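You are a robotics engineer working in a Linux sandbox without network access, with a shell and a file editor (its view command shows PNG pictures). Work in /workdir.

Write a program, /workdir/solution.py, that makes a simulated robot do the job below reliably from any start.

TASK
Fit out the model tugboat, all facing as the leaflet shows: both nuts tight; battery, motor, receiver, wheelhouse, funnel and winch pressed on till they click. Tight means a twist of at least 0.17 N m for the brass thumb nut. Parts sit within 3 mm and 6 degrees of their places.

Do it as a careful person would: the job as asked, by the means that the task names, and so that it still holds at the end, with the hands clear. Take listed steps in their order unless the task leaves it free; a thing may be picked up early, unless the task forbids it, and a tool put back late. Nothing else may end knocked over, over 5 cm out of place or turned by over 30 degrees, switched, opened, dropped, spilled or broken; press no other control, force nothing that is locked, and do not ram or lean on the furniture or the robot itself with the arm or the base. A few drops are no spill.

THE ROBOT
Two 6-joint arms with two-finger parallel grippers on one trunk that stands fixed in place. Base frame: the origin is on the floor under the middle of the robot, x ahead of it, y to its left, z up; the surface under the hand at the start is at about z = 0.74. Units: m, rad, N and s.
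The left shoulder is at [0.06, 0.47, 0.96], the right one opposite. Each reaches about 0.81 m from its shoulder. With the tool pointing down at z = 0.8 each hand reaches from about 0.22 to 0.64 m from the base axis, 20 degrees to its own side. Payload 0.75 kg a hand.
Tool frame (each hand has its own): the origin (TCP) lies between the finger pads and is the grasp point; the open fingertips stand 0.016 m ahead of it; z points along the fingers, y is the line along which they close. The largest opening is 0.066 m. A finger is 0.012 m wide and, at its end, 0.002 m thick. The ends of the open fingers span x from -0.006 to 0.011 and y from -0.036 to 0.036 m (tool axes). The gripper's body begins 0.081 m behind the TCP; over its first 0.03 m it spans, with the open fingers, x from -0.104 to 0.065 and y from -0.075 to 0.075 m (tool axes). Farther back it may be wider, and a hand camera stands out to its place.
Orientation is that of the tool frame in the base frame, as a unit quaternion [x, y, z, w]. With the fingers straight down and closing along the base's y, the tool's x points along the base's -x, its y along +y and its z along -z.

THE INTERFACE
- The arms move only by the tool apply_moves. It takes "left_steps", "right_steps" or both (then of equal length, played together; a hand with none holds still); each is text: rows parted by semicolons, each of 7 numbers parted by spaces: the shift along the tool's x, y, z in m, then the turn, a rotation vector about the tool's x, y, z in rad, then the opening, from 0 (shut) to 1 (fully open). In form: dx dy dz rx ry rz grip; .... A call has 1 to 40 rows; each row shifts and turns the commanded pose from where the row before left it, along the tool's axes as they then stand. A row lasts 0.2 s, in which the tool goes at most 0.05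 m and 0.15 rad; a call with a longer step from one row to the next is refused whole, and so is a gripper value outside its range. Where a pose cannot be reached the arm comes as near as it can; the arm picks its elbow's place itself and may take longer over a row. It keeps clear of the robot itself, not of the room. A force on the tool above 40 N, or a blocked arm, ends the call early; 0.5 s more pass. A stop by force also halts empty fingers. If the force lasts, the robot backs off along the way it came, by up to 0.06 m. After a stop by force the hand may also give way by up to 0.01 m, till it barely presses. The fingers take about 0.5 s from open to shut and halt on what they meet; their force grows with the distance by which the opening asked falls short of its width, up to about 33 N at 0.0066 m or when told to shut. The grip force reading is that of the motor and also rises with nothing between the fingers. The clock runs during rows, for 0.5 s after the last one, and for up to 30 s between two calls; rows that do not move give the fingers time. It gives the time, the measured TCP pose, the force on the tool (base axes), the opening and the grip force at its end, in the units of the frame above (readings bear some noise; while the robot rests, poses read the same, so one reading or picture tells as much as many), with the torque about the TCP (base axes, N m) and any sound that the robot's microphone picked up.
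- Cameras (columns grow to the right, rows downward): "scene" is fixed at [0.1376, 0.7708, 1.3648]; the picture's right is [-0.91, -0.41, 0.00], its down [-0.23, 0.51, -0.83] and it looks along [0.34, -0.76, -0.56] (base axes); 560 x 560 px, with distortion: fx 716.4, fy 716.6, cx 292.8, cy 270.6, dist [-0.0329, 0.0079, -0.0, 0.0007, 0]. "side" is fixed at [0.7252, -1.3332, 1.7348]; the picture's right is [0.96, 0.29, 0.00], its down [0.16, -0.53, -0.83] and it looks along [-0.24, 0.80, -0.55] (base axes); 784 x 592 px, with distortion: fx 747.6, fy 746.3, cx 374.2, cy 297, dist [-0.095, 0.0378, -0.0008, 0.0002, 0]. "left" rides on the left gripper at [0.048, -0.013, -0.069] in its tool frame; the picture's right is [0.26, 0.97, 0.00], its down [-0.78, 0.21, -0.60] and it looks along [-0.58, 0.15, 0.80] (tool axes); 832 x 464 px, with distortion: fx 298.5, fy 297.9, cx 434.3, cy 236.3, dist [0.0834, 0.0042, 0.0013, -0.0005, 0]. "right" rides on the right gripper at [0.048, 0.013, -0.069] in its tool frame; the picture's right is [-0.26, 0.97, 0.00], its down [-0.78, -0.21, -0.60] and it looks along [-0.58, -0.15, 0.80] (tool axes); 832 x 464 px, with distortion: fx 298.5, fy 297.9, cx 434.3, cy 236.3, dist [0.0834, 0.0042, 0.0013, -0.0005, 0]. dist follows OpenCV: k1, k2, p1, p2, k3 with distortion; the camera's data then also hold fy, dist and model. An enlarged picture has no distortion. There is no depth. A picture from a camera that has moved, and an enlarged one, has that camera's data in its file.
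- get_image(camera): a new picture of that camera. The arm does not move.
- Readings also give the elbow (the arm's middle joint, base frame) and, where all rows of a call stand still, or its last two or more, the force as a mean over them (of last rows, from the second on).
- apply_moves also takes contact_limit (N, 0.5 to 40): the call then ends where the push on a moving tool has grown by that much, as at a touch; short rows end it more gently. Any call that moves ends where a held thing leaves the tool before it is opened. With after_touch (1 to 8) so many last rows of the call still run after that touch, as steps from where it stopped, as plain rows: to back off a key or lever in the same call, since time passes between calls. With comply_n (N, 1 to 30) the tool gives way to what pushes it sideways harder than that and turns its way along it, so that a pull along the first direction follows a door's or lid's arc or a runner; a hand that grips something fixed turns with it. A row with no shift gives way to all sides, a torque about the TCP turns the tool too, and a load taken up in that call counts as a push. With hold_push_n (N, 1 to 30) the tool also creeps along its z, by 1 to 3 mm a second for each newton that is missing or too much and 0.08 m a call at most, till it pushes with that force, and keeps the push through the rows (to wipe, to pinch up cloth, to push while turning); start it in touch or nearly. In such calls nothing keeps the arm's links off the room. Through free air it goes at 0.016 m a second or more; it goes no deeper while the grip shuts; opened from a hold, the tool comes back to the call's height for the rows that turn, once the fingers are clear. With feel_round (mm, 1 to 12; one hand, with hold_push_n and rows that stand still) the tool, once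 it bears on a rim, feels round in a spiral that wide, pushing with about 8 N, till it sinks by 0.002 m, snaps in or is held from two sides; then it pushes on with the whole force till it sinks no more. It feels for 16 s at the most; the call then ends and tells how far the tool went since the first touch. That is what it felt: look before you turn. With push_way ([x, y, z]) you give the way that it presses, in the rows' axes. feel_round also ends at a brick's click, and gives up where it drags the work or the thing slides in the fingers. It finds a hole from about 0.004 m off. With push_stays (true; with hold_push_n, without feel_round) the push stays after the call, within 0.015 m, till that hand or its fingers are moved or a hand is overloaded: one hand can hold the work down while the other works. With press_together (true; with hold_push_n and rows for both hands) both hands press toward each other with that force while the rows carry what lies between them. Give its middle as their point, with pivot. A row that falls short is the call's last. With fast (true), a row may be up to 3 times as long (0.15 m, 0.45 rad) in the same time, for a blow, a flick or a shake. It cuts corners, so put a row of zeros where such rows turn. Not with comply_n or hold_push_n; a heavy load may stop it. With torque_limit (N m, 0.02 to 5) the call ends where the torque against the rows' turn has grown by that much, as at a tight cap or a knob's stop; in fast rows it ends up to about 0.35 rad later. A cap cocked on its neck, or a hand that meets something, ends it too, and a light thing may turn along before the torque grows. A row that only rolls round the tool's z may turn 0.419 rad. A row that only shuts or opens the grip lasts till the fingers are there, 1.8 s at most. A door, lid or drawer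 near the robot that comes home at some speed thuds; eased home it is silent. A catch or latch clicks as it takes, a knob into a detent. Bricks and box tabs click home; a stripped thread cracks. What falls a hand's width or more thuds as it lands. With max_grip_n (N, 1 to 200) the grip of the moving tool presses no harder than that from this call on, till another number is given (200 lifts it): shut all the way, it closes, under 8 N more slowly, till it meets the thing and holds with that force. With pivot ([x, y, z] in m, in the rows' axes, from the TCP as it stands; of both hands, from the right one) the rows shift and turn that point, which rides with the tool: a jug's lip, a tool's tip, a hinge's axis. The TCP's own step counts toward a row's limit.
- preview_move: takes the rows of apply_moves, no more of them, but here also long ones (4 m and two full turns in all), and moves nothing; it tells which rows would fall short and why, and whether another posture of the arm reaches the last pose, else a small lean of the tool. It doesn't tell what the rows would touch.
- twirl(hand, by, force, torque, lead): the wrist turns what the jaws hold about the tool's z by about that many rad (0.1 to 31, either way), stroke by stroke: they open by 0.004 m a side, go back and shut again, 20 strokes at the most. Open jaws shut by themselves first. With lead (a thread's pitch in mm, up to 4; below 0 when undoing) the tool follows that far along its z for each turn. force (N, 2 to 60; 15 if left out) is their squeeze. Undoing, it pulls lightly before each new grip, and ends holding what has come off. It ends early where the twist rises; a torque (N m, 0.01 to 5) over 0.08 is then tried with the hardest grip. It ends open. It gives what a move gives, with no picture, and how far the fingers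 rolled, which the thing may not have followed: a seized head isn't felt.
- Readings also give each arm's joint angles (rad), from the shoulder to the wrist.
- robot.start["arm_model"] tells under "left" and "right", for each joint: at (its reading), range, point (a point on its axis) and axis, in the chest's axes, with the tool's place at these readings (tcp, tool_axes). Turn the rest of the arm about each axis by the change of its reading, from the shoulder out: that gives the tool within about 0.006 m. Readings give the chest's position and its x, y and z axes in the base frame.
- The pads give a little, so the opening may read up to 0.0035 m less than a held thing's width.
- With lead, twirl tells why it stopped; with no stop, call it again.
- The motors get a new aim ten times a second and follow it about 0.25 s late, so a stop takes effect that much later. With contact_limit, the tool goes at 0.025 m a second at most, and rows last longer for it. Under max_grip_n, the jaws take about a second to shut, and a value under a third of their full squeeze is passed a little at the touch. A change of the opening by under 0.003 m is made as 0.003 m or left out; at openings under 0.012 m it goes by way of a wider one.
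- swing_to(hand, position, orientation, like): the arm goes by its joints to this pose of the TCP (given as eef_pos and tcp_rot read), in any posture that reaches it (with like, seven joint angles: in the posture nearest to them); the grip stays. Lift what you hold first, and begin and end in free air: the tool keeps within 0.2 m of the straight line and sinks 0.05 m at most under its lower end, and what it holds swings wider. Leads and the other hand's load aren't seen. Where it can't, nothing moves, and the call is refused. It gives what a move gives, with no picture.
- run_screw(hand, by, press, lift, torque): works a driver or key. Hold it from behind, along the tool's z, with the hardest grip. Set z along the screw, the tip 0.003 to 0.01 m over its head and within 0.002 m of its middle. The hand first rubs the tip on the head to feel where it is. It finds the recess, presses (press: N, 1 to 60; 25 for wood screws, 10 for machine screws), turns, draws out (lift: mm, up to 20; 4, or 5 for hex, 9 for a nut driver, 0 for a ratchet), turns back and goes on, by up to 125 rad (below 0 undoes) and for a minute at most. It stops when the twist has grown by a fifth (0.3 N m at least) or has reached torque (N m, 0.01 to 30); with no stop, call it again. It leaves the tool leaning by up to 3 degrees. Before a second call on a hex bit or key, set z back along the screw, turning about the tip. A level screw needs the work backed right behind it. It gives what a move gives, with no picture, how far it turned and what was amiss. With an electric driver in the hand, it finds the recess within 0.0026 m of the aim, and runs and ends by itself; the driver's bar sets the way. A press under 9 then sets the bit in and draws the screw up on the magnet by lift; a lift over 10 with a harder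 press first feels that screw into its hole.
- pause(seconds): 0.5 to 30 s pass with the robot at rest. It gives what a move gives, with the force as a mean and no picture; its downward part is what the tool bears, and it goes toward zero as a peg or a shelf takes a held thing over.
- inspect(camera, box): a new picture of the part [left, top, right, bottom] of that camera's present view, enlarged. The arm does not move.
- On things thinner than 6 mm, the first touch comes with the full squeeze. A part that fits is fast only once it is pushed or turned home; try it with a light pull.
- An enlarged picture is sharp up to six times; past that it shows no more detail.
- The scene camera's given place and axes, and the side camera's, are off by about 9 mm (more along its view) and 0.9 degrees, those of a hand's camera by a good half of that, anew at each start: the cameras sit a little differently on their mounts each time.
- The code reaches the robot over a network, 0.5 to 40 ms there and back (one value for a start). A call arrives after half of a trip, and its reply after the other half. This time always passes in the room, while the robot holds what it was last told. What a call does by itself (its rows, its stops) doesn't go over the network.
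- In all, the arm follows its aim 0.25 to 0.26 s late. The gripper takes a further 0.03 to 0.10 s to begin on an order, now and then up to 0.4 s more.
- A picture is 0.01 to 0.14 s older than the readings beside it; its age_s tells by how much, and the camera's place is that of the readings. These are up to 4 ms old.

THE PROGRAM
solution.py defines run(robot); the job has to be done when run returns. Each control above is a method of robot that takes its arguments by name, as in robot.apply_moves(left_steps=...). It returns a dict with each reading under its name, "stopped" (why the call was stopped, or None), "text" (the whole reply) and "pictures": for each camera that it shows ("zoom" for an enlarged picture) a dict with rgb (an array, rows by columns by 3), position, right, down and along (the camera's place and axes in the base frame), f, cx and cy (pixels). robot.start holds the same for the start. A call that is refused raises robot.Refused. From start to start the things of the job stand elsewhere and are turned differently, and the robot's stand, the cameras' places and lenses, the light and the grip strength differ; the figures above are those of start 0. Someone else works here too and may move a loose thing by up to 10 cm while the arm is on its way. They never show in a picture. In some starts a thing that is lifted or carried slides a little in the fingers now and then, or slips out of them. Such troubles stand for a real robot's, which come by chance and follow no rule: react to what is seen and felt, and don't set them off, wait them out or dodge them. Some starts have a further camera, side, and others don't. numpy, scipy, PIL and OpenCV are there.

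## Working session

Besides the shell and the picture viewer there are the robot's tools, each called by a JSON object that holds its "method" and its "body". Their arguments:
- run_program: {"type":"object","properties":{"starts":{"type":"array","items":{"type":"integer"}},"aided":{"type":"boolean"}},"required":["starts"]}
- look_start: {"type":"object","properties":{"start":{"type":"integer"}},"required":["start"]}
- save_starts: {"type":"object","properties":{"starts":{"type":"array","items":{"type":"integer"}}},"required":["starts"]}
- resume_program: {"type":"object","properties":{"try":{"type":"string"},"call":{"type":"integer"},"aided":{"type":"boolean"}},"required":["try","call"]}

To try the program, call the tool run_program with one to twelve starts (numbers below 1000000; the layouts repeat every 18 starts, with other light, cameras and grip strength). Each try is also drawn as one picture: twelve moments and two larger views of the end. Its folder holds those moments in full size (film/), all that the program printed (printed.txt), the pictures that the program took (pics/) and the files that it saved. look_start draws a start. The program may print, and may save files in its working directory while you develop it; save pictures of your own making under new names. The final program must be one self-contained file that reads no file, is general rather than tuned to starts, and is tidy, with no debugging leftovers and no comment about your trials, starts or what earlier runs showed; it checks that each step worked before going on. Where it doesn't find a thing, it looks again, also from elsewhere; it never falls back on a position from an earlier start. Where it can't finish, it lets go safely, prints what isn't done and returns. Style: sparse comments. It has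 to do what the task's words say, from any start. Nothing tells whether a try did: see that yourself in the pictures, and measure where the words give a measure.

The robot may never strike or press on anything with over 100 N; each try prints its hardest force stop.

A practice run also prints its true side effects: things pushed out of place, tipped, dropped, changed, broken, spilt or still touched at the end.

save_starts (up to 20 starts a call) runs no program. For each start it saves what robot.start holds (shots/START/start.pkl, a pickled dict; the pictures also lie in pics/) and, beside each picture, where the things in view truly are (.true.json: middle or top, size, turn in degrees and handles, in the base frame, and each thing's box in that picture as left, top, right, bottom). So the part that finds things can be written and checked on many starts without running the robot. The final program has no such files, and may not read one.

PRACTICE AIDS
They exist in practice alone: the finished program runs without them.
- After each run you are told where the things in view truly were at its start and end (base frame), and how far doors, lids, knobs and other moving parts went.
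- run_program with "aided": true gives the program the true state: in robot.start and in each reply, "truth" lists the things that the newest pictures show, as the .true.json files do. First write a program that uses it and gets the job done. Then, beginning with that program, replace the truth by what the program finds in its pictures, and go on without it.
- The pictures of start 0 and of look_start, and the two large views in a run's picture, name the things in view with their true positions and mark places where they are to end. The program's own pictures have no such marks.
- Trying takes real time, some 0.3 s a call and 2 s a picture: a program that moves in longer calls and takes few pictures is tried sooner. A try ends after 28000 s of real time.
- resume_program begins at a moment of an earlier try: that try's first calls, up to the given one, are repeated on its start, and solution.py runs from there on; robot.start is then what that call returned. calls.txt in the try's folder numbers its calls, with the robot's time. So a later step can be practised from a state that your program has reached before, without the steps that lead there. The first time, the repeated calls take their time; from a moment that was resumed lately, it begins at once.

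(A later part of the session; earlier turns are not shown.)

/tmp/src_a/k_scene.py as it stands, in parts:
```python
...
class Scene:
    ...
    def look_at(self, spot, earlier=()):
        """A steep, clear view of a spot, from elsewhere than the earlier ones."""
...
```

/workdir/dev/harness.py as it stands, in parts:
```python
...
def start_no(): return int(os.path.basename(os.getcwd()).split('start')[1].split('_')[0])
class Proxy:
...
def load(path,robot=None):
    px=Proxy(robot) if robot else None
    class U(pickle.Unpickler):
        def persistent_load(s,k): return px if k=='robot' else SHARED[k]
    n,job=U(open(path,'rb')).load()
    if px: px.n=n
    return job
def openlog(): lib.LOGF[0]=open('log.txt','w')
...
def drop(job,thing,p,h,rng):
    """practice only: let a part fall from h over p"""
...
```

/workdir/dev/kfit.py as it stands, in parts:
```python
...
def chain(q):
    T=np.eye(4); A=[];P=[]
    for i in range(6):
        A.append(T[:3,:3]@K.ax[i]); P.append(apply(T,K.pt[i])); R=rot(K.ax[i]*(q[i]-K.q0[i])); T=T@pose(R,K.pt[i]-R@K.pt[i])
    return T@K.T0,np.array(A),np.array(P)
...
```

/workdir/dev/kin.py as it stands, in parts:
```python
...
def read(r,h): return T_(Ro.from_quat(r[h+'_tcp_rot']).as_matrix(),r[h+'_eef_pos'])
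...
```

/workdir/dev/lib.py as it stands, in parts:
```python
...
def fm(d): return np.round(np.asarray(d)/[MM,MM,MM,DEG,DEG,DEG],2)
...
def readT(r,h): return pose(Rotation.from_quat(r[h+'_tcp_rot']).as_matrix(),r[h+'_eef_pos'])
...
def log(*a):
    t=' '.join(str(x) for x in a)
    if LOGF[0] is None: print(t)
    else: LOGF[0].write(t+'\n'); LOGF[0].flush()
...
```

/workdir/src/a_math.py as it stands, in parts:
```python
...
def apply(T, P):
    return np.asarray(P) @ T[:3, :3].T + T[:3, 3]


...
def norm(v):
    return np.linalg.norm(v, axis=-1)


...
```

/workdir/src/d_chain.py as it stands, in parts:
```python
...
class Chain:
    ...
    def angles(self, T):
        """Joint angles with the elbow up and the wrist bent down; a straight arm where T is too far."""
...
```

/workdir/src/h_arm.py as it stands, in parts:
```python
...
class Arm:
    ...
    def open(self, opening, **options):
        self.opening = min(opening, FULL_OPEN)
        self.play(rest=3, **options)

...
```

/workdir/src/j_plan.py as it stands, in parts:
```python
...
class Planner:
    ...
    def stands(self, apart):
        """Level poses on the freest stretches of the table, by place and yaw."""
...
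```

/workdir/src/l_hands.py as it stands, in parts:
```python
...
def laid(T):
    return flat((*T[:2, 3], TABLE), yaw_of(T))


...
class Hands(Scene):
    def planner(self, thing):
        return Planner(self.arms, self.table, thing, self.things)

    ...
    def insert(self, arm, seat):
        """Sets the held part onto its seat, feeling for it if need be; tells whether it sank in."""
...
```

```bash
cd /workdir; cat src/l_hands.py src/m_job.py; cat dev/lib.py dev/harness.py dev/t8.py
```

```text
# ---------------------------------------------------------------- taking and placing

LYING = spread(2.5, 2.5, 0.5, 0.3, 0.3, 4)
NUDGED = spread(4, 4, 0.7, 0.2, 0.2, 1.5)
GRIPPED = spread(0.7, 0.7, 0.2, 0.6, 0.6, 1)
SLID = spread(3, 3, 3, 5, 5, 5)
SEATED = spread(1.5, 1.5, 1.5, 2, 2, 2)
ON_STUD = spread(0.6, 0.6, 3, 0.5, 0.5, 0.1)
TWIST = 0.25


def laid(T):
    return flat((*T[:2, 3], TABLE), yaw_of(T))


def overlap(thing, tool):
    """How far the fingertips reach down past a thing's top."""
    return apply(thing.T, thing.kind.shell)[:, 2].max() - apply(tool, TIP)[2] + 5 * MM * abs(tool[2, 0])


class Hands(Scene):
    def planner(self, thing):
        return Planner(self.arms, self.table, thing, self.things)

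    def move_boat(self, T):
        for thing in self.things:
            if thing.seat is not None:
                thing.T = T @ thing.seat

    def see_boat(self, view, cov=NUDGED):
        self.move_boat(laid(self.hull.T))
        base = self.hull if self.deck.seat is None else self.deck
        found = self.locate(view, base, cov)
        if found.support < 0.4:
            raise Lost(self.hull)
        self.move_boat(camera(view) @ found.T @ inv(base.seat))

    def see_lying(self, view, thing):
        if thing.seat is not None:
            return self.see_boat(view)
        thing.T = laid(thing.T)
        if thing.kind in SMALL:
            others = [other for other in self.things if other is not thing]
            find_ground(view, self.things)
            spots = thing.T[:3, 3] + level(np.indices((19, 19)).reshape(2, -1).T - 9, 0) * 2 * MM
            score = likeness([thing.model], [view], spots, others)[:, 0]
            spot, yaw = np.unravel_index(score.argmax(), score.shape)
            log('likeness', thing.kind.name, round(score.max(), 2))
            turned = flat(spots[spot], yaw * 2 * np.pi / BEARINGS) @ thing.kind.turns
            turned = turned[np.argmin([abs(gap(thing.T, T)[5]) for T in turned])]
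            if score.max() < 0.25:
                raise Lost(thing)
            thing.T = flat(spots[spot], yaw_of(thing.T if thing.kind.round else turned))
        found = self.locate(view, thing, LYING if thing.kind in SMALL else NUDGED)
        if found.support < 0.3:
            raise Lost(thing)
        thing.T = camera(view) @ found.T

    def find_again(self, thing):
        """Looks for a thing round the place where it was last known, then over the whole table."""
        spot, views = laid(thing.T)[:3, 3], []
        others = [other for other in self.things if other is not thing]
        for radius in (0.12, 0.2, 1.0):
            if radius < 1:
                for _ in range(2):
                    views.append(self.look_at(spot, views))
            else:
                views += self.survey()
            if thing.kind in SMALL:
                for view in views:
                    find_ground(view, others)
                table = Table(views, others)
                spots = table.spots[norm(table.spots - spot) < radius]
                found = [(score, T) for score, kind, T in recognise(views, spots, table, others) if kind is thing.kind]
                log('again', found[:2])
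                if found and found[0][0] > 0.38:
                    thing.T = found[0][1]
                    return
            else:
                base = self.deck if self.deck.seat is not None else thing
                pattern, height = (DECK_PATTERN, PLATE_Z) if base is self.deck else (HULL_PATTERN, RIM_Z)
                found, view, _ = self.search(base.kind, pattern, views, height * MM, 0 if base.seat is None else base.seat[2, 3])
                log('again', found.support, found.count)
                if found.support > 0.5:
                    base.T = camera(view) @ found.T
                    if base.seat is not None:
                        self.move_boat(base.T @ inv(base.seat))
                    return
        raise Trouble(f'the {thing.kind.name} is not to be found')

    def see_held(self, view):
        """Measures how the held part sits in the fingers."""
        arm, thing = view.arm, view.arm.held
        mount = arm.calibration.mount
        firm, slid = (settle(thing.model, [view], inv(mount) @ grip, cov, self.in_sight(view, thing))
                      for grip, cov in ((arm.first_grip, GRIPPED), (arm.grip, SLID)))
        log('held', thing.kind.name, round(firm.support, 2), firm.count, fm(gap(arm.first_grip, mount @ firm.T)), 'slid', round(slid.support, 2), slid.count, fm(gap(arm.first_grip, mount @ slid.T)))
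        arm.grip = mount @ firm.T
        if slid.support > firm.support + 0.07:
            arm.grip = arm.first_grip = mount @ slid.T
        thing.T = arm.T @ arm.grip

    def approach(self, arm, thing, grasp):
        """Hovers over a thing; False if it turns out to lie otherwise than was planned for."""
        self.use(arm)
        planned, goal = thing.T, levelled(thing.T @ grasp.T)
        arm.opening = min(grasp.opening + 16 * MM, FULL_OPEN)
        arm.travel(raised(goal, overlap(thing, goal) + 25 * MM))
        view = arm.picture()
        self.see_lying(view, thing)
        show(self, view, 'lying', [thing])
        off = gap(planned, thing.T)
        return norm(off[:3]) < 9 * MM and norm(off[3:]) < 14 * DEG

    def take(self, arm, thing, grasp, planner):
        goal, wide = levelled(thing.T @ grasp.T), min(grasp.opening + 8 * MM, FULL_OPEN)
        arm.opening = wide if planner.room(goal[None], wide)[0] > 3 * MM else grasp.opening
        arm.lower(goal, grasp.point, 1.8 * MM, overlap(thing, goal))
        arm.open(0)
        log('shut', arm.width, grasp.width, fm(gap(goal, arm.T)))
        if abs(arm.width + MM - grasp.width) > 3.5 * MM:
            arm.open(grasp.opening)
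            arm.rise(0.05)
            raise Trouble(f'the fingers missed the {thing.kind.name}')
        grip = inv(arm.T) @ thing.T
        R = turn_onto(grip[:3, :3] @ grasp.square[:3, 1], (0, 1, 0)) @ grip[:3, :3]
        arm.grip = arm.first_grip = pose(R, apply(grip, grasp.contact) * [1, 0, 1] - R @ grasp.contact)
        arm.held, arm.grasp, arm.home = thing, grasp, thing.T

    def lift(self, arm):
        arm.rise(0.03)
        view = arm.picture()
        self.see_held(view)
        show(self, view, 'held', [arm.held])

    def carry(self, arm, T):
        arm.travel(T @ inv(arm.grip), functools.partial(self.planner(arm.held).heights, arm), 0.022)

    def let_go(self, arm):
        arm.held.T, arm.held = arm.T @ arm.grip, None
        arm.open(arm.grasp.width + 2 * GAP)
        arm.rise(0.05)

    def set_down(self, arm, T):
        self.carry(arm, raised(T, 0.025))
        arm.lower(raised(T, 2 * MM) @ inv(arm.grip), arm.grip, 3 * MM)
        arm.push(2, rest=4)
        log('set', fm(gap(T, arm.T @ arm.grip)), arm.force)
        self.let_go(arm)

    def drag(self, arm, way):
        """Slides the held boat over the table."""
        start = arm.T
        arm.play([arm.unstick()], rest=0)
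        for share in np.minimum(np.arange(1, norm(way) / 0.025 + 3) * 0.025 / norm(way), 1):
            left = (shift(*way * share) @ start - arm.T)[:3, 3] * [1, 1, 0.5]
            log('   drag', np.round(left / MM, 1), arm.force)
            if norm(left) > 4 * MM and not arm.play(line(arm.aim, shift(*left) @ arm.aim, 0.006)):
                break
        self.move_boat(laid(arm.T @ arm.grip @ inv(arm.held.seat)))

    def hover(self, arm, seat):
        """Carries the held part to just over its seat, and measures both."""
        kind = arm.held.kind
        heights = [kind.depth + 14 * MM]
        if seat[2, 3] < RIM_Z * MM:
            heights.insert(0, (STUD_TOP + 10) * MM - seat[2, 3])
        for height in heights:
            if height is heights[0]:
                self.carry(arm, raised(self.hull.T @ seat, height))
            else:
                arm.descend(raised(self.hull.T @ seat, height) @ inv(arm.grip))
            view = arm.picture()
            self.see_held(view)
            if kind is not DECK:
                self.see_boat(view)
            show(self, view, 'hover', [arm.held, self.hull if self.deck.seat is None else self.deck])

    def insert(self, arm, seat):
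        """Sets the held part onto its seat, feeling for it if need be; tells whether it sank in."""
        kind, goal = arm.held.kind, self.hull.T @ seat

        def on_rim():
            log('at', fm(gap(goal, arm.held.T)), arm.force)
            return gap(goal, arm.held.T)[2] > kind.depth - 1.4 * MM and not arm.snapped

        arm.snapped = False
        arm.lower(raised(goal, kind.depth + 2 * MM) @ inv(arm.grip), arm.grip, 0.6 * MM)
        on_rim()
        arm.push(3, rest=5)
        if on_rim():
            arm.push(5, feel_round=4)
        return not on_rim()

    def press(self, arm, forces=(14, 22, 27)):
        for force in forces:
            if not arm.snapped:
                arm.push(force, rest=6)
                log('pressed', force, np.round(arm.T[:3, 3] / MM, 1), arm.force)
        arm.push(2, rest=5)

    def press_from_above(self, thing):
        """Presses a part home with the shut fingertips."""
        arm = thing.arm
        goal = pose(self.hull.T[:3, :3] @ thing.tool[:3, :3], apply(thing.T, thing.kind.crown)) @ shift(*-TIP)
        arm.opening, arm.snapped = 0, False
        arm.travel(raised(goal, 0.025), lambda way: 0)
        arm.lower(raised(goal, 3 * MM), shift(*TIP), 1.5 * MM)
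        self.press(arm, (4, 14, 22, 27, 30))
        arm.rise(0.05)
        arm.open(0.04)

    def grip_nut(self, nut, roll):
        """Takes a new grip on a nut on its stud; tells how high it stands."""
        arm = nut.arm
        arm.open(0.034)
        if arm.T[2, 3] < nut.T[2, 3] + 0.022:
            arm.rise(0.012)
        arm.roll(roll - arm.q[5])
        view = arm.picture()
        self.see_boat(view)
        nut.T = raised(nut.T, 4 * MM)
        found = self.locate(view, nut, ON_STUD)
        if found.support < 0.25:
            raise Lost(nut)
        seat = self.hull.T @ nut.seat
        height = np.clip(gap(seat, camera(view) @ found.T)[2], 0, NUT.depth)
        nut.T = raised(seat, height)
        arm.lower(plumb(arm.T, apply(nut.T, UP * (TIP[2] + 8 * MM))), np.eye(4), 1.4 * MM)
        arm.open(0)
        log('nut', round(height / MM, 1), 'width', arm.width, np.round(apply(inv(arm.T), seat[:3, 3]) / MM, 1))
        if abs(arm.width - 0.024) > 2 * MM:
            raise Trouble('the fingers missed the thumb nut')
        return height

    def tighten(self, nut):
        """Runs a nut down stroke by stroke. The last turns are short, as slipping pads walk off it."""
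        arm, snug = nut.arm, False
        for _ in range(20):
            height = self.grip_nut(nut, np.clip(arm.q[5], -2.3, 2.3) if snug else -2.77)
            if not snug:
                snug = not arm.roll(5.55, torque_limit=0.13)
                continue
            arm.roll(0.4, torque_limit=TWIST)
            twist = -np.dot(arm.reply[arm.side + '_torque'], arm.read[:3, 2])
            log('TIGHT', arm.reply['stopped'], round(twist, 3))
            snug = twist > 0.09
            if 'torque' in str(arm.reply['stopped']) or twist > TWIST:
                nut.done, snug = height < 3.5 * MM, False
                if nut.done:
                    break
                arm.roll(-2.7 - arm.q[5])
        arm.open(0.034)
        arm.rise(0.05)

    def inspect_seat(self, arm, thing):
        """Whether the part lies in its seat; a nut may stand higher."""
        view = arm.picture()
        if thing.kind is DECK:
            thing.T = self.hull.T @ thing.seat
        else:
            self.see_boat(view)
        seat = thing.T = raised(thing.T, 7 * MM * (thing.kind is NUT))
        found = self.locate(view, thing, SEATED)
        thing.T = camera(view) @ found.T
        show(self, view, 'seated', [thing, self.hull])
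        off = gap(seat, thing.T)
        return found.support > 0.25 and norm(off[:3]) < 3 * MM and norm(off[3:]) < 6 * DEG


# ---------------------------------------------------------------- the job

NEAR = 0.372
ALL_SEATS = np.array([raised(seat, kind.height / 2) for kind in KINDS for seat in kind.seats])


class Job(Hands):
    def ease(self, T):
        """By how much the hardest seat of a hull at T is within reach from straight above."""
        tools = np.array([upright(p) for p in (T @ ALL_SEATS)[:, :3, 3]])
        return np.max([arm.chain.slack(raised(tools, 0.05)) for arm in self.arms], 0).min()

    def free_way(self, *ignored):
        """How the hull can be drawn toward the robot."""
        planner = self.planner(self.hull)
        planner.others = [other for other in planner.others if other not in ignored]
        steps = np.arange(0, max(self.hull.T[0, 3] - NEAR, 0) + MM, 4 * MM)
        spare = planner.spare(planner.footprints(np.array([shift(-d, 0, 0) @ laid(self.hull.T) for d in steps])))
        free = np.logical_and.accumulate(spare >= min(9 * MM, spare[0] - MM))
        return np.array([-steps[free].max(), 0, 0])

    def clear_deck(self):
        """Lays the loose deck along the table's edge."""
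        planner, T = self.planner(self.deck), laid(self.deck.T)
        square = yaw_of(T) + wrap(2 * (yaw_of(self.hull.T) - yaw_of(T))) / 2
        poses = np.array([flat((x, T[1, 3] + y, TABLE), yaw) for x in np.arange(0.243, T[0, 3], 0.005)
                          for y in np.arange(-0.06, 0.061, 0.02) for yaw in (yaw_of(T), square)]).reshape(-1, 4, 4)
        poses = poses[planner.spare(planner.footprints(poses)) > 5 * MM] if len(poses) else poses
        front = np.array([apply(S, DECK.model.points)[:, 0].max() for S in (T, *poses)])
        if front.min() < front[0] - 0.01:
            arm, grasp, place = planner.to_table(poses, 150 * front[1:] + 10 * np.abs(poses[:, 1, 3] - T[1, 3]))
            if self.approach(arm, self.deck, grasp):
                self.take(arm, self.deck, grasp, planner)
                self.lift(arm)
                self.set_down(arm, place)
                self.see_lying(arm.picture(), self.deck)

    def make_room(self):
        """Draws the hull into easy reach, as far as the other things let it."""
        way = self.free_way()
        if self.deck.seat is None and self.ease(shift(*way) @ self.hull.T) < 0.012 and self.free_way(self.deck)[0] < way[0] - 0.012:
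            self.clear_deck()
            way = self.free_way()
        if norm(way) > (0.03 if self.ease(self.hull.T) > 0.012 else 0.01):
            log('room', np.round(way, 3), round(self.ease(self.hull.T), 3), round(self.ease(shift(*way) @ self.hull.T), 3))
            handle = self.hull if self.deck.seat is None else self.deck
            planner = self.planner(handle)
            arm, grasp, _ = planner.to_table((shift(*way) @ handle.T)[None], np.zeros(1))
            if self.approach(arm, handle, grasp):
                self.take(arm, handle, grasp, planner)
                self.drag(arm, way)
                self.let_go(arm)
                self.see_boat(arm.picture(), NUDGED * 4)

    def choose(self, kind, seat):
        """Of the loose parts of a kind, the one that lies most toward this seat's end or side."""
        loose = [thing for thing in self.things if thing.kind is kind and thing.seat is None]
        toward = self.hull.T[:3, :3] @ (seat - np.mean(kind.seats, 0))[:3, 3]
        return max(loose, key=lambda thing: thing.T[:3, 3] @ toward)

    def advance(self, thing, seat):
        """Takes a part one move nearer to its seat."""
        planner = self.planner(thing)
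        arm, grasp = planner.toward(laid(self.hull.T) @ seat)
        if thing.kind is DECK:
            self.use(arm)
            arm.opening = FULL_OPEN
            arm.travel(raised(self.hull.T @ seat @ grasp.T, 0.04))
            self.see_boat(arm.picture())
        if not self.approach(arm, thing, grasp):
            return
        self.take(arm, thing, grasp, planner)
        self.lift(arm)
        turn, place = planner.next_place(arm, self.hull.T @ seat)
        if turn is None:
            return self.set_down(arm, place)
        seat = seat @ turn
        for _ in range(4):
            self.hover(arm, seat)
            checkpoint(self, 'over', thing, seat, arm)
            if self.insert(arm, seat):
                self.press(arm, (14, 22, 27) if thing.kind.clicks else (4,))
                thing.seat, thing.arm, thing.tool = seat, arm, inv(self.hull.T) @ arm.T
                self.let_go(arm)
                placed = self.inspect_seat(arm, thing)
                thing.done = placed and thing.kind is not NUT and (arm.snapped or not thing.kind.clicks)
                return
            arm.rise(0.04)

    def fasten(self, thing):
        arm = thing.arm
        self.use(arm)
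        arm.opening = 0.04
        arm.travel(raised(self.hull.T @ thing.tool, 0.045), lambda way: 0 if norm(way[0, :2, 3] - way[-1, :2, 3]) < 0.03 else TRAVEL)
        if thing.kind is NUT:
            return self.tighten(thing)
        self.see_boat(arm.picture())
        self.press_from_above(thing)
        thing.done = self.inspect_seat(arm, thing) and (arm.snapped or not thing.kind.clicks)
        if not thing.done:
            raise Trouble('not placed')

    def free_hands(self):
        for arm in self.arms:
            if arm.held and arm.held.seat is None:
                self.set_down(arm, arm.home)
            elif arm.held:
                self.let_go(arm)

    def fit(self, kind, seat):
        thing, lost = self.choose(kind, seat), None
        for _ in range(12):
            try:
                self.free_hands()
                if lost:
                    self.find_again(lost)
                    lost = None
                if thing.seat is None:
                    self.make_room()
                    self.advance(thing, seat)
                else:
                    self.fasten(thing)
                if thing.done:
                    return self.move_boat(self.hull.T)
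            except Lost as trouble:
                log('LOST', trouble)
                lost = trouble.thing
            except Trouble as trouble:
                log('TROUBLE', trouble)
                raise
        raise Trouble(f'the {kind.name} is not fitted')
import os; os.environ.setdefault("OPENBLAS_NUM_THREADS","1")
import glob,pickle,sys,time
for _f in sorted(glob.glob('/workdir/src/[a-y]*_*.py')): exec(compile(open(_f).read(),_f,'exec'),globals())
from plot import panel,grid
def overlay(view,items,others=(),pitch=3,sc=1):
    im=cv2.resize(view.rgb[:,:,::-1].copy(),None,fx=sc,fy=sc,interpolation=cv2.INTER_CUBIC)
    for k,(m,T) in enumerate(items):
        if not len(m.ends): continue
        o=Outline(m,view,T,list(others)+[x for j,x in enumerate(items) if j!=k],pitch=pitch)
        for u in (o.place(T)[0]+0.5)*sc-0.5:
            cv2.circle(im,(int(u[0]*16),int(u[1]*16)),8,[(0,255,0),(255,0,255),(0,255,255),(255,255,0)][k%4],-1,cv2.LINE_AA,4)
    return im
def lab(im,t):
    cv2.putText(im,str(t),(5,15),0,0.5,(0,0,0),3); cv2.putText(im,str(t),(5,15),0,0.5,(0,255,255)); return im
def fm(d): return np.round(np.asarray(d)/[MM,MM,MM,DEG,DEG,DEG],2)
np.set_printoptions(suppress=True,linewidth=200)
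def readT(r,h): return pose(Rotation.from_quat(r[h+'_tcp_rot']).as_matrix(),r[h+'_eef_pos'])
def param_fit(build,p0,shots,sig=None,reaches=(6,4,3,3,2,2),cov=None,fixed=(),quiet=False):
    """shots: dicts with views, T (model in camera), optional args, prior, cov, others."""
    p=dict(p0); keys=[k for k in p if k not in fixed]; sig=sig or {}
    def pts(p,a):
        b=build(p,*a); return np.vstack([*(x for x,_ in b[0]),*b[1]])*MM
    for it,reach in enumerate(reaches):
        cache={}; data=[]
        for si,s in enumerate(shots):
            for v,a in zip(s['views'],s.get('args',[()]*99)):
                if a not in cache:
                    V=pts(p,a); cache[a]=Model(*build(p,*a)),np.stack([(pts({**p,k:p[k]+0.01},a)-V)/0.01 for k in keys],-1)
                m,dV=cache[a]
                o=Outline(m,v,s['T'],s.get('others',()),pitch=5)
                if len(o.P)<4: continue
                uv,n=o.place(s['T']); g=o.slopes(s['T'],uv,n)
                e=m.ends[o.edge]; dP=dV[e[:,1]]*(1-o.t)[:,None,None]+dV[e[:,0]]*o.t[:,None,None]
                data.append((si,np.c_[np.einsum('na,nak->nk',g,dP),g,np.cross(o.P,g)],*o.measure(uv,n,reach)))
        K=len(keys); N=K+6*len(shots); d=np.zeros(N)
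        for sg in np.geomspace(reach*.7,max(reach*.25,.8),5):
            A=np.zeros((N,N)); b=np.zeros(N); sup=[]
            for si,J,of,st in data:
                ix=np.r_[:K,K+6*si:K+6*si+6]; r,w=associate(of,st,J@d[ix],sg); sup.append(w.mean()); shots[si]['support']=w.mean(); w=w/(8*sg*sg)
                A[np.ix_(ix,ix)]+=(J.T*w)@J; b[ix]+=(J.T*w)@r
            for i,k in enumerate(keys):
                A[i,i]+=1/sig.get(k,1.5)**2; b[i]-=(p[k]+d[i]-p0[k])/sig.get(k,1.5)**2
            for si,s in enumerate(shots):
                ix=np.r_[K+6*si:K+6*si+6]; S=np.linalg.inv(s.get('cov',cov if cov is not None else spread(10,10,10,3,3,3))); A[np.ix_(ix,ix)]+=S
                b[ix]-=S@(d[ix]+(gap(s['prior'],s['T']) if 'prior' in s else 0))
            d+=np.linalg.solve(A,b)
        for i,k in enumerate(keys): p[k]+=d[i]
        for si,s in enumerate(shots): s['T']=nudge(s['T'],d[K+6*si:K+6*si+6])
    sd=np.sqrt(np.diag(np.linalg.inv(A)))
    if not quiet: print('support %.3f'%np.mean(sup),', '.join('%s=%.2f'%(k,p[k])+('(%.1f)'%sd[i] if sd[i]>.25 else '') for i,k in enumerate(keys)))
    return p
LOGF=[None]
def log(*a):
    t=' '.join(str(x) for x in a)
    if LOGF[0] is None: print(t)
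    else: LOGF[0].write(t+'\n'); LOGF[0].flush()
def show(job,view,name,things=None,sc=1.5):
    if LOGF[0] is None: return
    back=inv(camera(view)); items=[(t.model,back@t.T) for t in (things or job.things) if t.kind.name!='other']
    cv2.imwrite(f'o{job.robot.n:03d}_{name}.jpg',overlay(view,items,own_fingers(view),sc=sc,pitch=4))
CHECK=[lambda *a:None]
def checkpoint(*a): CHECK[0](*a)
from lib import *
import lib,os,json,io
NAMES=dict(bar=BAR,pack=BATTERY,motor=MOTOR,servo=SERVO,receiver=RECEIVER,deck=DECK,nut=NUT,wheelhouse=WHEELHOUSE,funnel=FUNNEL,winch=WINCH,hull=HULL)
SHIFT={'hull':.0044,'deck':.0044,'motor':-.006}
def truth_things(k):
    out={}
    for f in glob.glob(f'/workdir/shots/{k%18}/pics/*.true.json'):
        for t in json.load(open(f))['things']: out[(t['name'],*t['centre'])]=t
    L=[]
    for t in out.values():
        n=t['name'].split()[-1]; T=flat((*t['centre'][:2],.74),t['yaw']*DEG)
        if 'crown' in t['name'] or n not in NAMES:
            s=np.array(t['size'])*500; L.append(Thing(Kind('other',Model(paint(WOOD,box(-s[0],s[0],-s[1],s[1],0,2*s[2]))),[],0,[]),T)); continue
        L.append(Thing(NAMES[n],T@shift(SHIFT.get(n,0),0,0)))
    return L
def start_no(): return int(os.path.basename(os.getcwd()).split('start')[1].split('_')[0])
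class Proxy:
    def __init__(s,robot,n=0): s.robot,s.n,s.start,s.Refused,s.rec=robot,n,robot.start,robot.Refused,[]
    def __getattr__(s,name):
        f=getattr(s.robot,name)
        def call(**k):
            s.n+=1; r=f(**k)
            extra=[l for l in r.get('text','').split('\n') if not l.startswith(('left','right','chest','clock','truth','stops so'))] if name not in('get_image','inspect') else []
            if r.get('stopped') or extra: log(f'  #{s.n}',name,{a:b for a,b in k.items() if 'steps' not in a and a not in('position','orientation','push_way')},'|',' '.join(extra)[:400])
            if name=='get_image' and 'truth' in r: s.truth=r['truth']
            return r
        return call
SHARED={f'{k.name}':k for k in NAMES.values()}; SHARED.update({f'm{k.name}':k.model for k in NAMES.values()})
def save(job,name):
    ids={id(v):k for k,v in SHARED.items()}; ids[id(job.robot)]='robot'
    class P(pickle.Pickler):
        def persistent_id(s,o): return ids.get(id(o))
    for a in job.arms: a.reply={k:v for k,v in a.reply.items() if k!='pictures'}
    job.views=None
    with open(f'{name}.pkl','wb') as f: P(f).dump((job.robot.n,job))
    log('== checkpoint',name,'call',job.robot.n)
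def load(path,robot=None):
    px=Proxy(robot) if robot else None
    class U(pickle.Unpickler):
        def persistent_load(s,k): return px if k=='robot' else SHARED[k]
    n,job=U(open(path,'rb')).load()
    if px: px.n=n
    return job
def openlog(): lib.LOGF[0]=open('log.txt','w')
def aid(job,k):
    L=truth_things(k); H=[t for t in L if t.kind is HULL][0]; off=shift(*(job.hull.T[:3,3]-H.T[:3,3]))
    for t in L:
        if t.kind not in(HULL,DECK): t.T=off@t.T; job.things.append(t)
def _vget(s): return {k:v for k,v in s.__dict__.items() if k not in('blurs','fields','tone','relative','clutter')}
View.__getstate__=_vget
def _cp(job,name,thing,seat,arm):
    job.now=(thing,seat,arm); save(job,f'{name}_{job.robot.n}')
lib.CHECK[0]=_cp
def true_rel(job,kind):
    L=getattr(job.robot,'truth',[]); L=L['things'] if isinstance(L,dict) else L
    H=[t for t in L if t['name'].endswith('hull')]
    if not H: return
    H=flat((*H[0]['centre'][:2],.74),H[0]['yaw']*DEG)@shift(.0044,0,0)
    for t in L:
        n=t['name'].split()[-1]
        if NAMES.get(n) is kind and 'crown' not in t['name']:
            T=inv(H)@flat((*t['centre'][:2],t['foot_top_z'][0]),t['yaw']*DEG)@shift(SHIFT.get(n,0),0,0); s=min(kind.seats,key=lambda s:norm((s-T)[:3,3]))
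            if norm((s-T)[:3,3])<.05: log('TRUE',kind.name,fm(gap(s,T))[[0,1,2,5]],'tilt',t['tilt'])
def steps(job,kinds):
    for kind in kinds:
        for seat in kind.seats:
            if any(t.kind is kind and t.seat is not None and norm((t.seat-seat)[:3,3])<.01 for t in job.things): continue
            log('=====',kind.name,'call',job.robot.n,'t',round(time.time()-T0)); job.fit(kind,seat); true_rel(job,kind); save(job,f'done_{job.robot.n}')
T0=time.time()
def truth_now(job):
    L=getattr(job.robot,'truth',[]); return L['things'] if isinstance(L,dict) else L
def dump(name,obj,job):
    ids={id(v):k for k,v in SHARED.items()}; ids[id(job.robot)]='robot'
    class P(pickle.Pickler):
        def persistent_id(s,o): return ids.get(id(o))
    for a in job.arms: a.reply={k:v for k,v in a.reply.items() if k!='pictures'}
    with open(f'{name}.pkl','wb') as f: P(f).dump((job.robot.n,obj))
def drop(job,thing,p,h,rng):
    """practice only: let a part fall from h over p"""
    pl=job.planner(thing); pl.choice=grasps(thing.kind,0,pl.turning)
    poses=shift(*p)@raised(YAWS,h+.03)
    arm,grasp,T=pl.to_table(poses,rng.random(12))
    if not job.approach(arm,thing,grasp): log('off')
    job.take(arm,thing,grasp,pl); job.lift(arm)
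    tool=raised(T,-.03)@inv(arm.grip)
    for _ in range(30):
        S=pose(rot(rng.normal(size=3)*[.45,.45,.3])@tool[:3,:3],tool[:3,3])
        if arm.chain.allows(S) and pl.room(S[None],.05,apply(arm.grip,thing.kind.shell))[0]>.003: tool=S; break
    job.carry(arm,tool@arm.grip); thing.T=arm.T@arm.grip; arm.held=None; thing.fallen=True; arm.open(.066); job.robot.pause(seconds=2); arm.rise(.04)
from harness import *
# offline walk through the plans
for k in map(int,sys.argv[1:]):
    job=load(f'v/found{k}.pkl'); job.__class__=Job; job.hull.seat=np.eye(4); out=[]; import lib; lib.log=lambda *a:out.append(a) if a[0] in('plan','room') else 0; t0=time.time()
    class A: pass
    def take(arm,thing,grasp,pl): arm.held=thing; arm.grasp=grasp; arm.grip=inv(grasp.T)@flat(grasp.contact,grasp.skew)@flat(-grasp.contact)
    def set_down(arm,T): arm.held.T=T; out.append(('>',np.round(T[:2,3],2)))
    job.approach=lambda *a:True; job.take=take; job.set_down=set_down; job.insert=job.inspect_seat=lambda *a:True
    job.lift=job.hover=job.let_go=job.see_boat=job.see_lying=job.use=lambda *a:0; job.drag=lambda arm,way:job.move_boat(shift(*way)@job.hull.T); lib.CHECK[0]=lambda *a:0
    for a in job.arms: a.picture=a.travel=lambda *a:0
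    try:
        for kind in KINDS:
            for seat in kind.seats: job.fit(kind,seat)
    except Trouble as e: out.append(('FAIL',e))
    print(k,round(time.time()-t0),' '.join('%s%s%d%s'%(o[1][:3],o[2][0].upper(),abs(o[6]),('/%d'%o[8] if o[8] else '')+('(%.0f)'%o[10] if o[10]>4 else '')) if o[0]=='plan' else 'ROOM%d,%d'%(o[1][0]*1e3,o[3]*1e3) if o[0]=='room' else '>' if o[0]=='>' else str(o) for o in out),flush=True)
    if out[-1][0]=='FAIL' or os.environ.get('DRAW'):
        t=job.choose(kind,seat) if out[-1][0]=='FAIL' else job.deck; pl=job.planner(t); S=job.hull.T@seat; st=pl.stands(S[:3,3])
        print('  at',np.round(t.T[:2,3],3),'seat',np.round(S[:2,3],3),'pick',pl.picks().min((1,2,3)),'put',[pl.judge_seat(a,grasps(kind,0),S).min() for a in job.arms],len(st))
        P=plan_grid(CELL); im=np.zeros((*P.shape[:2],3),np.uint8)+200; im[job.table.edge<0]=0; im[job.table.other<0]=(0,0,255); im[clearance(job.things,P+UP*.002)<0]=(0,120,0)
        for p in st[:,0,:2,3]: q=(p-job.table.corner)/CELL; cv2.circle(im,(int(q[1]),int(q[0])),2,(255,0,0),-1)
        cv2.imwrite(f'v/m{k}.png',im[::-1,::-1])
```

View /workdir/start0/pics/000_scene.png

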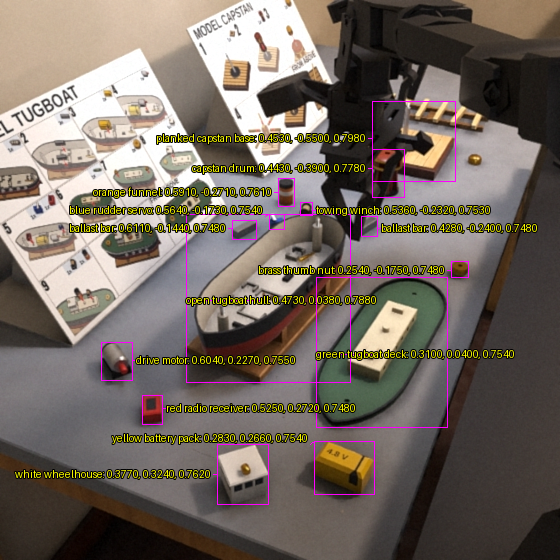

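```bash
cd /workdir; ls v/found*.pkl; cat runs/035_start16/log.txt | tail -30; tail -12 runs/035_start16/calls.txt | cut -c1-300; ls runs/035_start16 runs/035_start7 | head -120
```

```text
v/found0.pkl
v/found1.pkl
v/found10.pkl
v/found11.pkl
v/found13.pkl
v/found14.pkl
v/found15.pkl
v/found16.pkl
v/found17.pkl
v/found2.pkl
v/found3.pkl
v/found4.pkl
v/found5.pkl
v/found6.pkl
v/found7.pkl
v/found8.pkl
v/found9.pkl
found thu73 bat68 rec67 win67 fun64 ser56 thu53 bal48 whe47 bal40 bat37 mot35 bal28 rec27
== checkpoint found call 53
plan thumb nut right w 25 tilt -5 skew 0 cost 0.0 0.1
likeness thumb nut 0.68
locate thumb nut 0.64 62 [-0.55  0.02 -0.21  0.01  0.   -0.16]
   lower [ 2.8  2.3 42.8] [-0.2  0.2 -0. ] 0.0 1.0
   lower [-0.8  0.  16.9] [-0.5  0.2  0.2] 0.0 1.11
   lower [-1.8  0.7  7.2] [-0.4 -0.2 -0.4] 0.0 0.97
   lower [-0.1  0.5  4. ] [-0.3 -0.1 -0.2] 0.0 1.3
   lower [-0.4 -0.7  0.9] [-0.4 -0.1  0. ] 0.0 1.45
shut 0.0239 0.025 [-0.03  0.79 -0.84 -0.36 -0.1   0.14]
held thumb nut 0.47 72 [ 0.72 -0.19  0.03 -0.02  0.08 -0.01] slid 0.48 72 [ 0.81 -0.34 -0.07 -0.62  0.38 -0.29]
  #65 apply_moves {} | heard: thud
dropped thumb nut [ 0.273 -0.203  0.858] {((0.258, -0.128, 0.748), 180), ((0.348, -0.25, 0.748), 0)}
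plan ballast bar right w 44 tilt -40 skew 0 cost 1.5 2.1
likeness ballast bar 0.0
LOST the ballast bar is not where it was
  #82 apply_moves {} | stopped in row 19 (right hand): the force on the tool passed its limit at 40 N (the readings are from after the stop); the commanded pose is now the measured one
71 197.8 s get_image
72 201.4 s apply_moves
73 204.3 s apply_moves
74 204.3 s get_image
75 213.4 s apply_moves
76 217.4 s apply_moves
77 217.4 s get_image
78 219.9 s apply_moves
79 220.6 s apply_moves
80 220.7 s get_image
81 222.4 s apply_moves
82 226.7 s apply_moves
runs/035_start16:
calls.txt
drop0.pkl
film
film.png
found.pkl
log.txt
o056_lying.jpg
o063_held.jpg
pics
printed.txt
solution.py

runs/035_start7:
calls.txt
drop0.pkl
drop10.pkl
drop2.pkl
drop3.pkl
drop4.pkl
drop5.pkl
drop6.pkl
drop7.pkl
drop8.pkl
drop9.pkl
film
film.png
found.pkl
log.txt
o054_lying.jpg
o062_held.jpg
o084_lying.jpg
o092_held.jpg
o107_lying.jpg
o114_held.jpg
o127_lying.jpg
o134_held.jpg
o148_lying.jpg
o157_held.jpg
o170_lying.jpg
o179_held.jpg
o192_lying.jpg
o199_held.jpg
o212_lying.jpg
o219_held.jpg
o232_lying.jpg
o240_held.jpg
pics
printed.txt
solution.py
```

```bash
cd /workdir; cat runs/035_start16/printed.txt | tail -20; cat runs/035_start16/solution.py; ls runs/035_start16/film runs/035_start16/pics | tail -40
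```

```text
Traceback (most recent call last):
  File "solution.py", line 16, in run
    for _ in range(3): V.append(job.look_at(spot,V)); tr+=[x for x in truth_now(job) if NAMES.get(x['name'].split()[-1]) is t.kind]
                                ~~~~~~~~~~~^^^^^^^^
  File "/workdir/src/k_scene.py", line 100, in look_at
    arm.travel(T)
    ~~~~~~~~~~^^^
  File "/workdir/src/h_arm.py", line 119, in travel
    raise Trouble('the hand met something on its way')
lib.Trouble: the hand met something on its way
import sys; sys.path.insert(0,'/workdir/dev')
from harness import *
def run(robot):
    openlog(); job=Job(Proxy(robot)); views=job.survey(); job.calibrate(views); job.find_parts(views); del views; save(job,'found')
    rng=np.random.default_rng(start_no()); parts=[t for t in job.things if t.kind in SMALL]; rng.shuffle(parts); used=[]
    for i,t in enumerate(parts):
        try:
            if i%4==1: p=apply(job.hull.T,([-.07,.07,0][i//4],0,.038)); h=.065
            else:
                st=[s[0,:3,3] for s in job.planner(t).stands(.05) if all(norm(s[0,:3,3]-u)>.09 for u in used) and s[0,0,3]>.28]
                p=min(st[:12],key=lambda s:norm(s-t.T[:3,3])); h=rng.uniform(.04,.12); used.append(p)
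            drop(job,t,p,h,rng)
        except Lost as e: log('LOST',e)
        except Trouble as e: log('TROUBLE',e); continue
        V=[]; tr=[]; spot=laid(t.T)[:3,3]
        for _ in range(3): V.append(job.look_at(spot,V)); tr+=[x for x in truth_now(job) if NAMES.get(x['name'].split()[-1]) is t.kind]
        dump(f'drop{i}',(job,t,V,tr),job); log('dropped',t.kind.name,np.round(t.T[:3,3],3),{(tuple(x['centre']),x['tilt']) for x in tr})
        job.things.remove(t)
032_right.json
032_right.png
035_right.json
035_right.png
037_right.json
037_right.png
040_right.json
040_right.png
043_right.json
043_right.png
045_right.json
045_right.png
048_right.json
048_right.png
050_right.json
050_right.png
053_right.json
053_right.png
055_right.json
055_right.png
059_left.json
059_left.png
063_right.json
063_right.png
067_left.json
067_left.png
071_right.json
071_right.png
079_right.json
079_right.png
086_right.json
086_right.png
088_right.json
088_right.png
092_right.json
092_right.png
096_right.json
096_right.png
099_right.json
099_right.png
```

View /workdir/runs/035_start16/film.png

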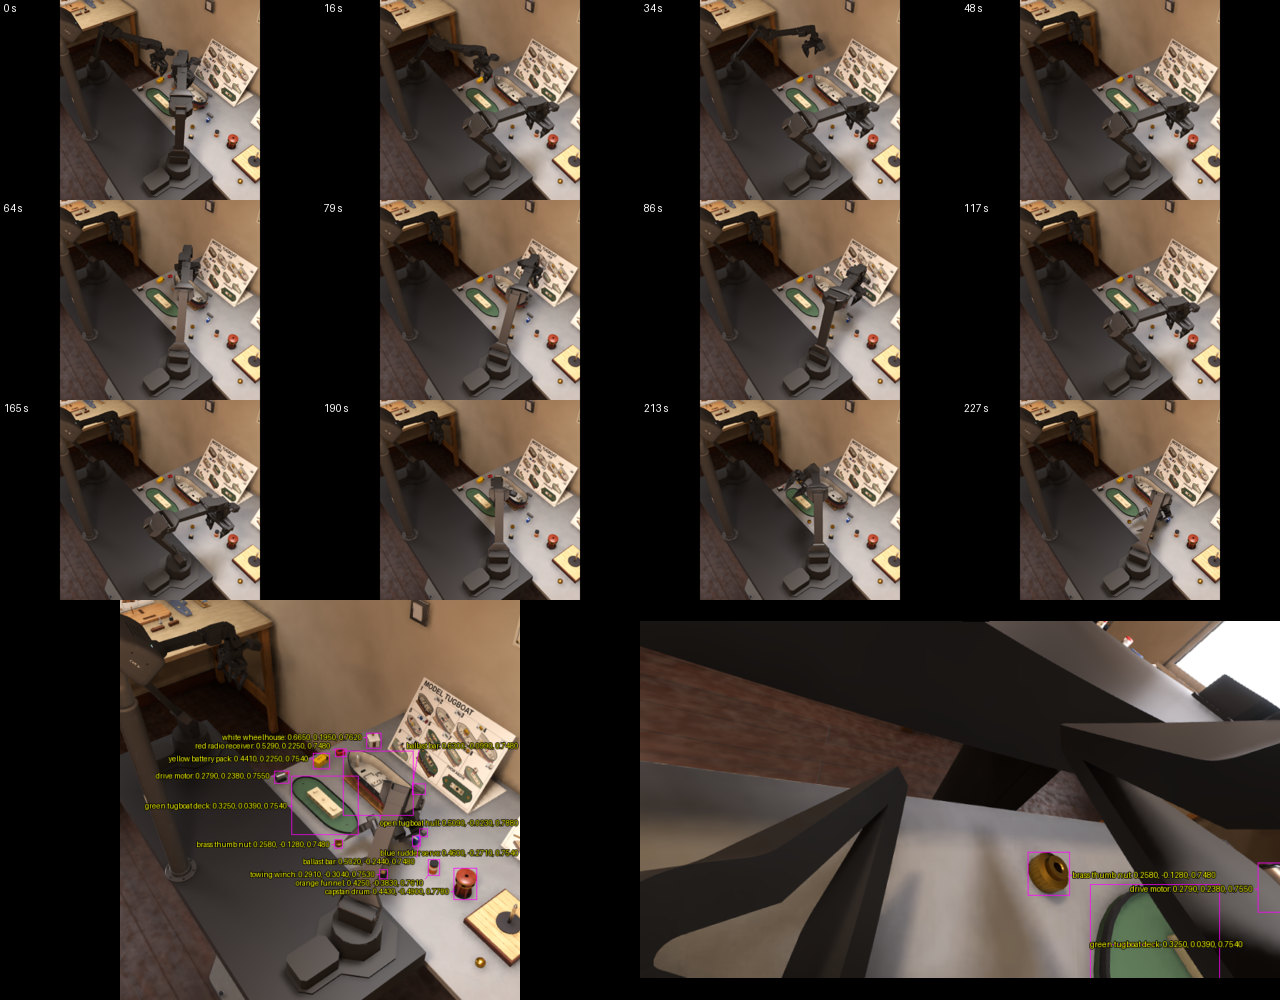

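```bash
cd /workdir; cat > solution.py <<'E'
import sys; sys.path.insert(0,'/workdir/dev')
from harness import *
class P2(Proxy):
    def __getattr__(s,name):
        f=Proxy.__getattr__(s,name)
        def call(**k):
            r=f(**k)
            if name!='get_image':
                a=s.job.arms[1]; T=readT(r,'right')
                log(s.n,name,len(k.get('right_steps','').split(';')),np.round(r['right_joint angles'],2),'mine',np.round(a.chain.angles(T),2),'aim',np.round(a.chain.angles(a.aim),2),fm(gap(a.aim,T)))
            return r
        return call
def run(robot):
    openlog(); job=load('/workdir/runs/035_start16/found.pkl',robot); job.robot.__class__=P2; job.robot.job=job
    rng=np.random.default_rng(start_no()); parts=[t for t in job.things if t.kind in SMALL]; rng.shuffle(parts); used=[]
    for i,t in enumerate(parts[:2]):
        try:
            if i%4==1: p=apply(job.hull.T,([-.07,.07,0][i//4],0,.038)); h=.065
            else:
                st=[s[0,:3,3] for s in job.planner(t).stands(.05) if all(norm(s[0,:3,3]-u)>.09 for u in used) and s[0,0,3]>.28]
                p=min(st[:12],key=lambda s:norm(s-t.T[:3,3])); h=rng.uniform(.04,.12); used.append(p)
            drop(job,t,p,h,rng)
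        except Lost as e: log('LOST',e)
        except Trouble as e: log('TROUBLE',e); continue
        V=[]; tr=[]; spot=laid(t.T)[:3,3]
        for _ in range(3): V.append(job.look_at(spot,V)); log('look')
        job.things.remove(t)
E
```

```text
(no output)
```

{"method": "resume_program", "body": {"try": "035_start16", "call": 53, "aided": true}}

```text
start 16: the program crashed; ended at 195 s after 28 calls; force stops 1, the hardest at 47 N; side effects: none; picture: runs/036_start16/film.png
truly, at the start (base frame, m): open tugboat hull middle [0.509, -0.023, 0.788], turned -91.0 degrees; green tugboat deck middle [0.325, 0.039, 0.754], turned 92.0 degrees; blue rudder servo middle [0.46, -0.271, 0.754], turned -174.0 degrees; ballast bar middle [0.63, -0.099, 0.748], turned 98.0 degrees; ballast bar middle [0.502, -0.244, 0.748], turned -86.0 degrees; yellow battery pack middle [0.441, 0.225, 0.754], turned 13.0 degrees; drive motor middle [0.279, 0.238, 0.755], turned -6.0 degrees; red radio receiver middle [0.529, 0.225, 0.748], turned 74.0 degrees; brass thumb nut middle [0.348, -0.25, 0.748], turned 59.0 degrees; brass thumb nut middle [0.25, -0.187, 0.748], turned 144.0 degrees; white wheelhouse middle [0.665, 0.195, 0.762], turned -117.0 degrees; orange funnel middle [0.425, -0.383, 0.761], turned -72.0 degrees; towing winch middle [0.291, -0.304, 0.753], turned 40.0 degrees
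truly, at the end (base frame, m): open tugboat hull middle [0.509, -0.023, 0.788], turned -91.0 degrees; green tugboat deck middle [0.325, 0.039, 0.754], turned 92.0 degrees; blue rudder servo middle [0.46, -0.271, 0.754], turned -174.0 degrees; ballast bar middle [0.63, -0.099, 0.748], turned 98.0 degrees; ballast bar middle [0.502, -0.244, 0.748], turned -86.0 degrees; yellow battery pack middle [0.441, 0.225, 0.754], turned 13.0 degrees; drive motor middle [0.279, 0.238, 0.755], turned -6.0 degrees; red radio receiver middle [0.529, 0.225, 0.748], turned 74.0 degrees; brass thumb nut middle [0.348, -0.25, 0.748], turned 59.0 degrees; brass thumb nut middle [0.274, -0.192, 0.748], turned 25.0 degrees; white wheelhouse middle [0.665, 0.195, 0.762], turned -117.0 degrees; orange funnel middle [0.425, -0.383, 0.761], turned -72.0 degrees; towing winch middle [0.292, -0.305, 0.754], turned 39.0 degrees; capstan drum middle [0.443, -0.49, 0.778], turned -90.0 degrees; brass crown nut middle [0.313, -0.68, 0.748], turned 90.0 degrees; planked capstan base middle [0.453, -0.65, 0.798], turned -90.0 degrees
Traceback (most recent call last):
  File "solution.py", line 26, in run
    for _ in range(3): V.append(job.look_at(spot,V)); log('look')
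                                ~~~~~~~~~~~^^^^^^^^
  File "/workdir/src/k_scene.py", line 100, in look_at
    arm.travel(T)
    ~~~~~~~~~~^^^
  File "/workdir/src/h_arm.py", line 119, in travel
    raise Trouble('the hand met something on its way')
lib.Trouble: the hand met something on its way
```

```bash
cd /workdir; tail -22 runs/036_start16/log.txt | cut -c1-260; python3 - <<'E'
import sys; sys.path.insert(0,'dev')
from harness import *
job=load('runs/035_start16/found.pkl'); print(job.arms[1].chain.limits)
E
```

```text
64 apply_moves 38 [ 0.9   0.79  0.    1.26 -0.02  2.03  1.38] mine [ 0.9  -0.58  1.07 -0.02  2.03  1.37] aim [ 0.9  -0.58  1.05 -0.03  2.04  1.38] [ 1.81  0.99  5.72  0.77  0.17 -0.32]
  #65 apply_moves {} | heard: thud
65 apply_moves 3 [ 0.9   0.79  0.    1.26 -0.02  2.03  1.38] mine [ 0.9  -0.58  1.07 -0.02  2.03  1.37] aim [ 0.9  -0.58  1.05 -0.03  2.04  1.38] [ 1.88  1.04  5.83  0.77  0.17 -0.32]
66 pause 1 [ 0.9   0.79  0.    1.26 -0.02  2.03  1.38] mine [ 0.9  -0.58  1.07 -0.02  2.03  1.37] aim [ 0.9  -0.58  1.05 -0.03  2.04  1.38] [ 1.82  1.07  5.95  0.77  0.17 -0.32]
67 apply_moves 7 [ 0.9   0.75  0.    1.22 -0.03  2.13  1.38] mine [ 0.9  -0.63  1.03 -0.03  2.13  1.37] aim [ 0.9  -0.66  1.01 -0.03  2.13  1.37] [-0.4   9.4  12.7   2.39  0.17 -0.05]
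68 apply_moves 18 [ 0.9   0.74  0.    1.21 -0.03  2.18  1.38] mine [ 0.9  -0.63  1.01 -0.03  2.19  1.38] aim [ 0.81 -1.18  1.49  0.26  1.52  0.79] [-33.37 -13.16  33.12  47.14   2.51  32.24]
look
70 apply_moves 40 [ 0.9   0.74  0.    1.21 -0.03  2.19  1.38] mine [ 0.9  -0.63  1.01 -0.03  2.19  1.38] aim [ 1.08 -1.41  1.8  -0.34  1.3  -1.21] [-19.68 -42.79  34.88 -26.64  71.92 137.92]
look
72 apply_moves 40 [0.7  0.21 0.   1.72 0.29 1.53 3.05] mine [ 0.7  -1.17  1.52  0.29  1.53  3.05] aim [ 1.08 -1.41  1.8  -0.34  1.3  -1.21] [  2.48 -32.26   8.27  16.19 -42.22 -82.41]
73 apply_moves 12 [0.6  0.35 0.   1.62 0.44 1.7  2.15] mine [ 0.6  -1.02  1.43  0.43  1.7   2.16] aim [ 1.08 -1.41  1.8  -0.34  1.3  -1.21] [   5.38  -36.85   15.97   46.17  -52.03 -120.88]
look
plan ballast bar right w 44 tilt -40 skew 0 cost 1.5 2.1
75 apply_moves 40 [ 0.96  0.6   0.    1.26  0.87  1.92 -0.18] mine [ 0.95 -0.77  1.06  0.87  1.92 -0.18] aim [ 0.57 -0.88  1.81 -1.6   0.27  1.95] [ 106.19  237.47 -331.51  -57.85   85.5   -39.31]
76 apply_moves 17 [ 1.11  0.58  0.    1.85  1.15  1.45 -1.78] mine [ 1.11 -0.8   1.65  1.15  1.45 -1.78] aim [ 0.57 -0.88  1.81 -1.6   0.27  1.95] [ 268.03  244.56 -322.19 -114.17   33.69  -72.61]
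likeness ballast bar 0.0
LOST the ballast bar is not where it was
78 apply_moves 40 [ 0.92  0.58  0.    1.8  -0.13  2.17 -3.06] mine [ 0.92 -0.8   1.6  -0.13  2.17 -3.06] aim [ 0.5  -0.48  0.32  0.07  2.1   0.2 ] [257.18   9.46 135.14  73.25 -50.55 136.83]
79 apply_moves 5 [ 0.93  0.57  0.    1.8  -0.1   2.19 -2.98] mine [ 0.93 -0.81  1.6  -0.1   2.19 -2.98] aim [ 0.5  -0.48  0.32  0.07  2.1   0.2 ] [263.06  15.12 131.93  73.54 -53.58 139.64]
look
  #81 apply_moves {} | stopped in row 14 (right hand): the force on the tool passed its limit at 47 N (the readings are from after the stop); the commanded pose is now the measured one
81 apply_moves 40 [ 0.45  0.76  0.    1.9   0.23  1.7  -1.69] mine [ 0.45 -0.61  1.7   0.23  1.7  -1.69] aim [ 0.35 -0.97  1.18  0.26  1.12  2.39] [-277.07 -206.56   76.88  -42.76  -92.59  105.5 ]
[[-3.05425668  3.05440332]
 [-3.1900774  -0.1532074 ]
 [-0.16080503  2.91097497]
 [-3.05502975  3.05363025]
 [-1.8331383   2.1985717 ]
 [-3.05356826  3.05509174]]
```

```bash
cd /workdir; python3 - <<'E'
s=open('solution.py').read()
s=s.replace("            return r\n","                if s.n in(67,68,70,72): log(k.get('right_steps')[:300],'\\n',r['stopped'],'\\n','\\n'.join(l for l in r['text'].split('\\n') if not l.startswith(('truth','left'))), list(r.keys()))\n                if s.n==72: raise SystemExit\n            return r\n")
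open('solution.py','w').write(s)
E
```

```text
(no output)
```

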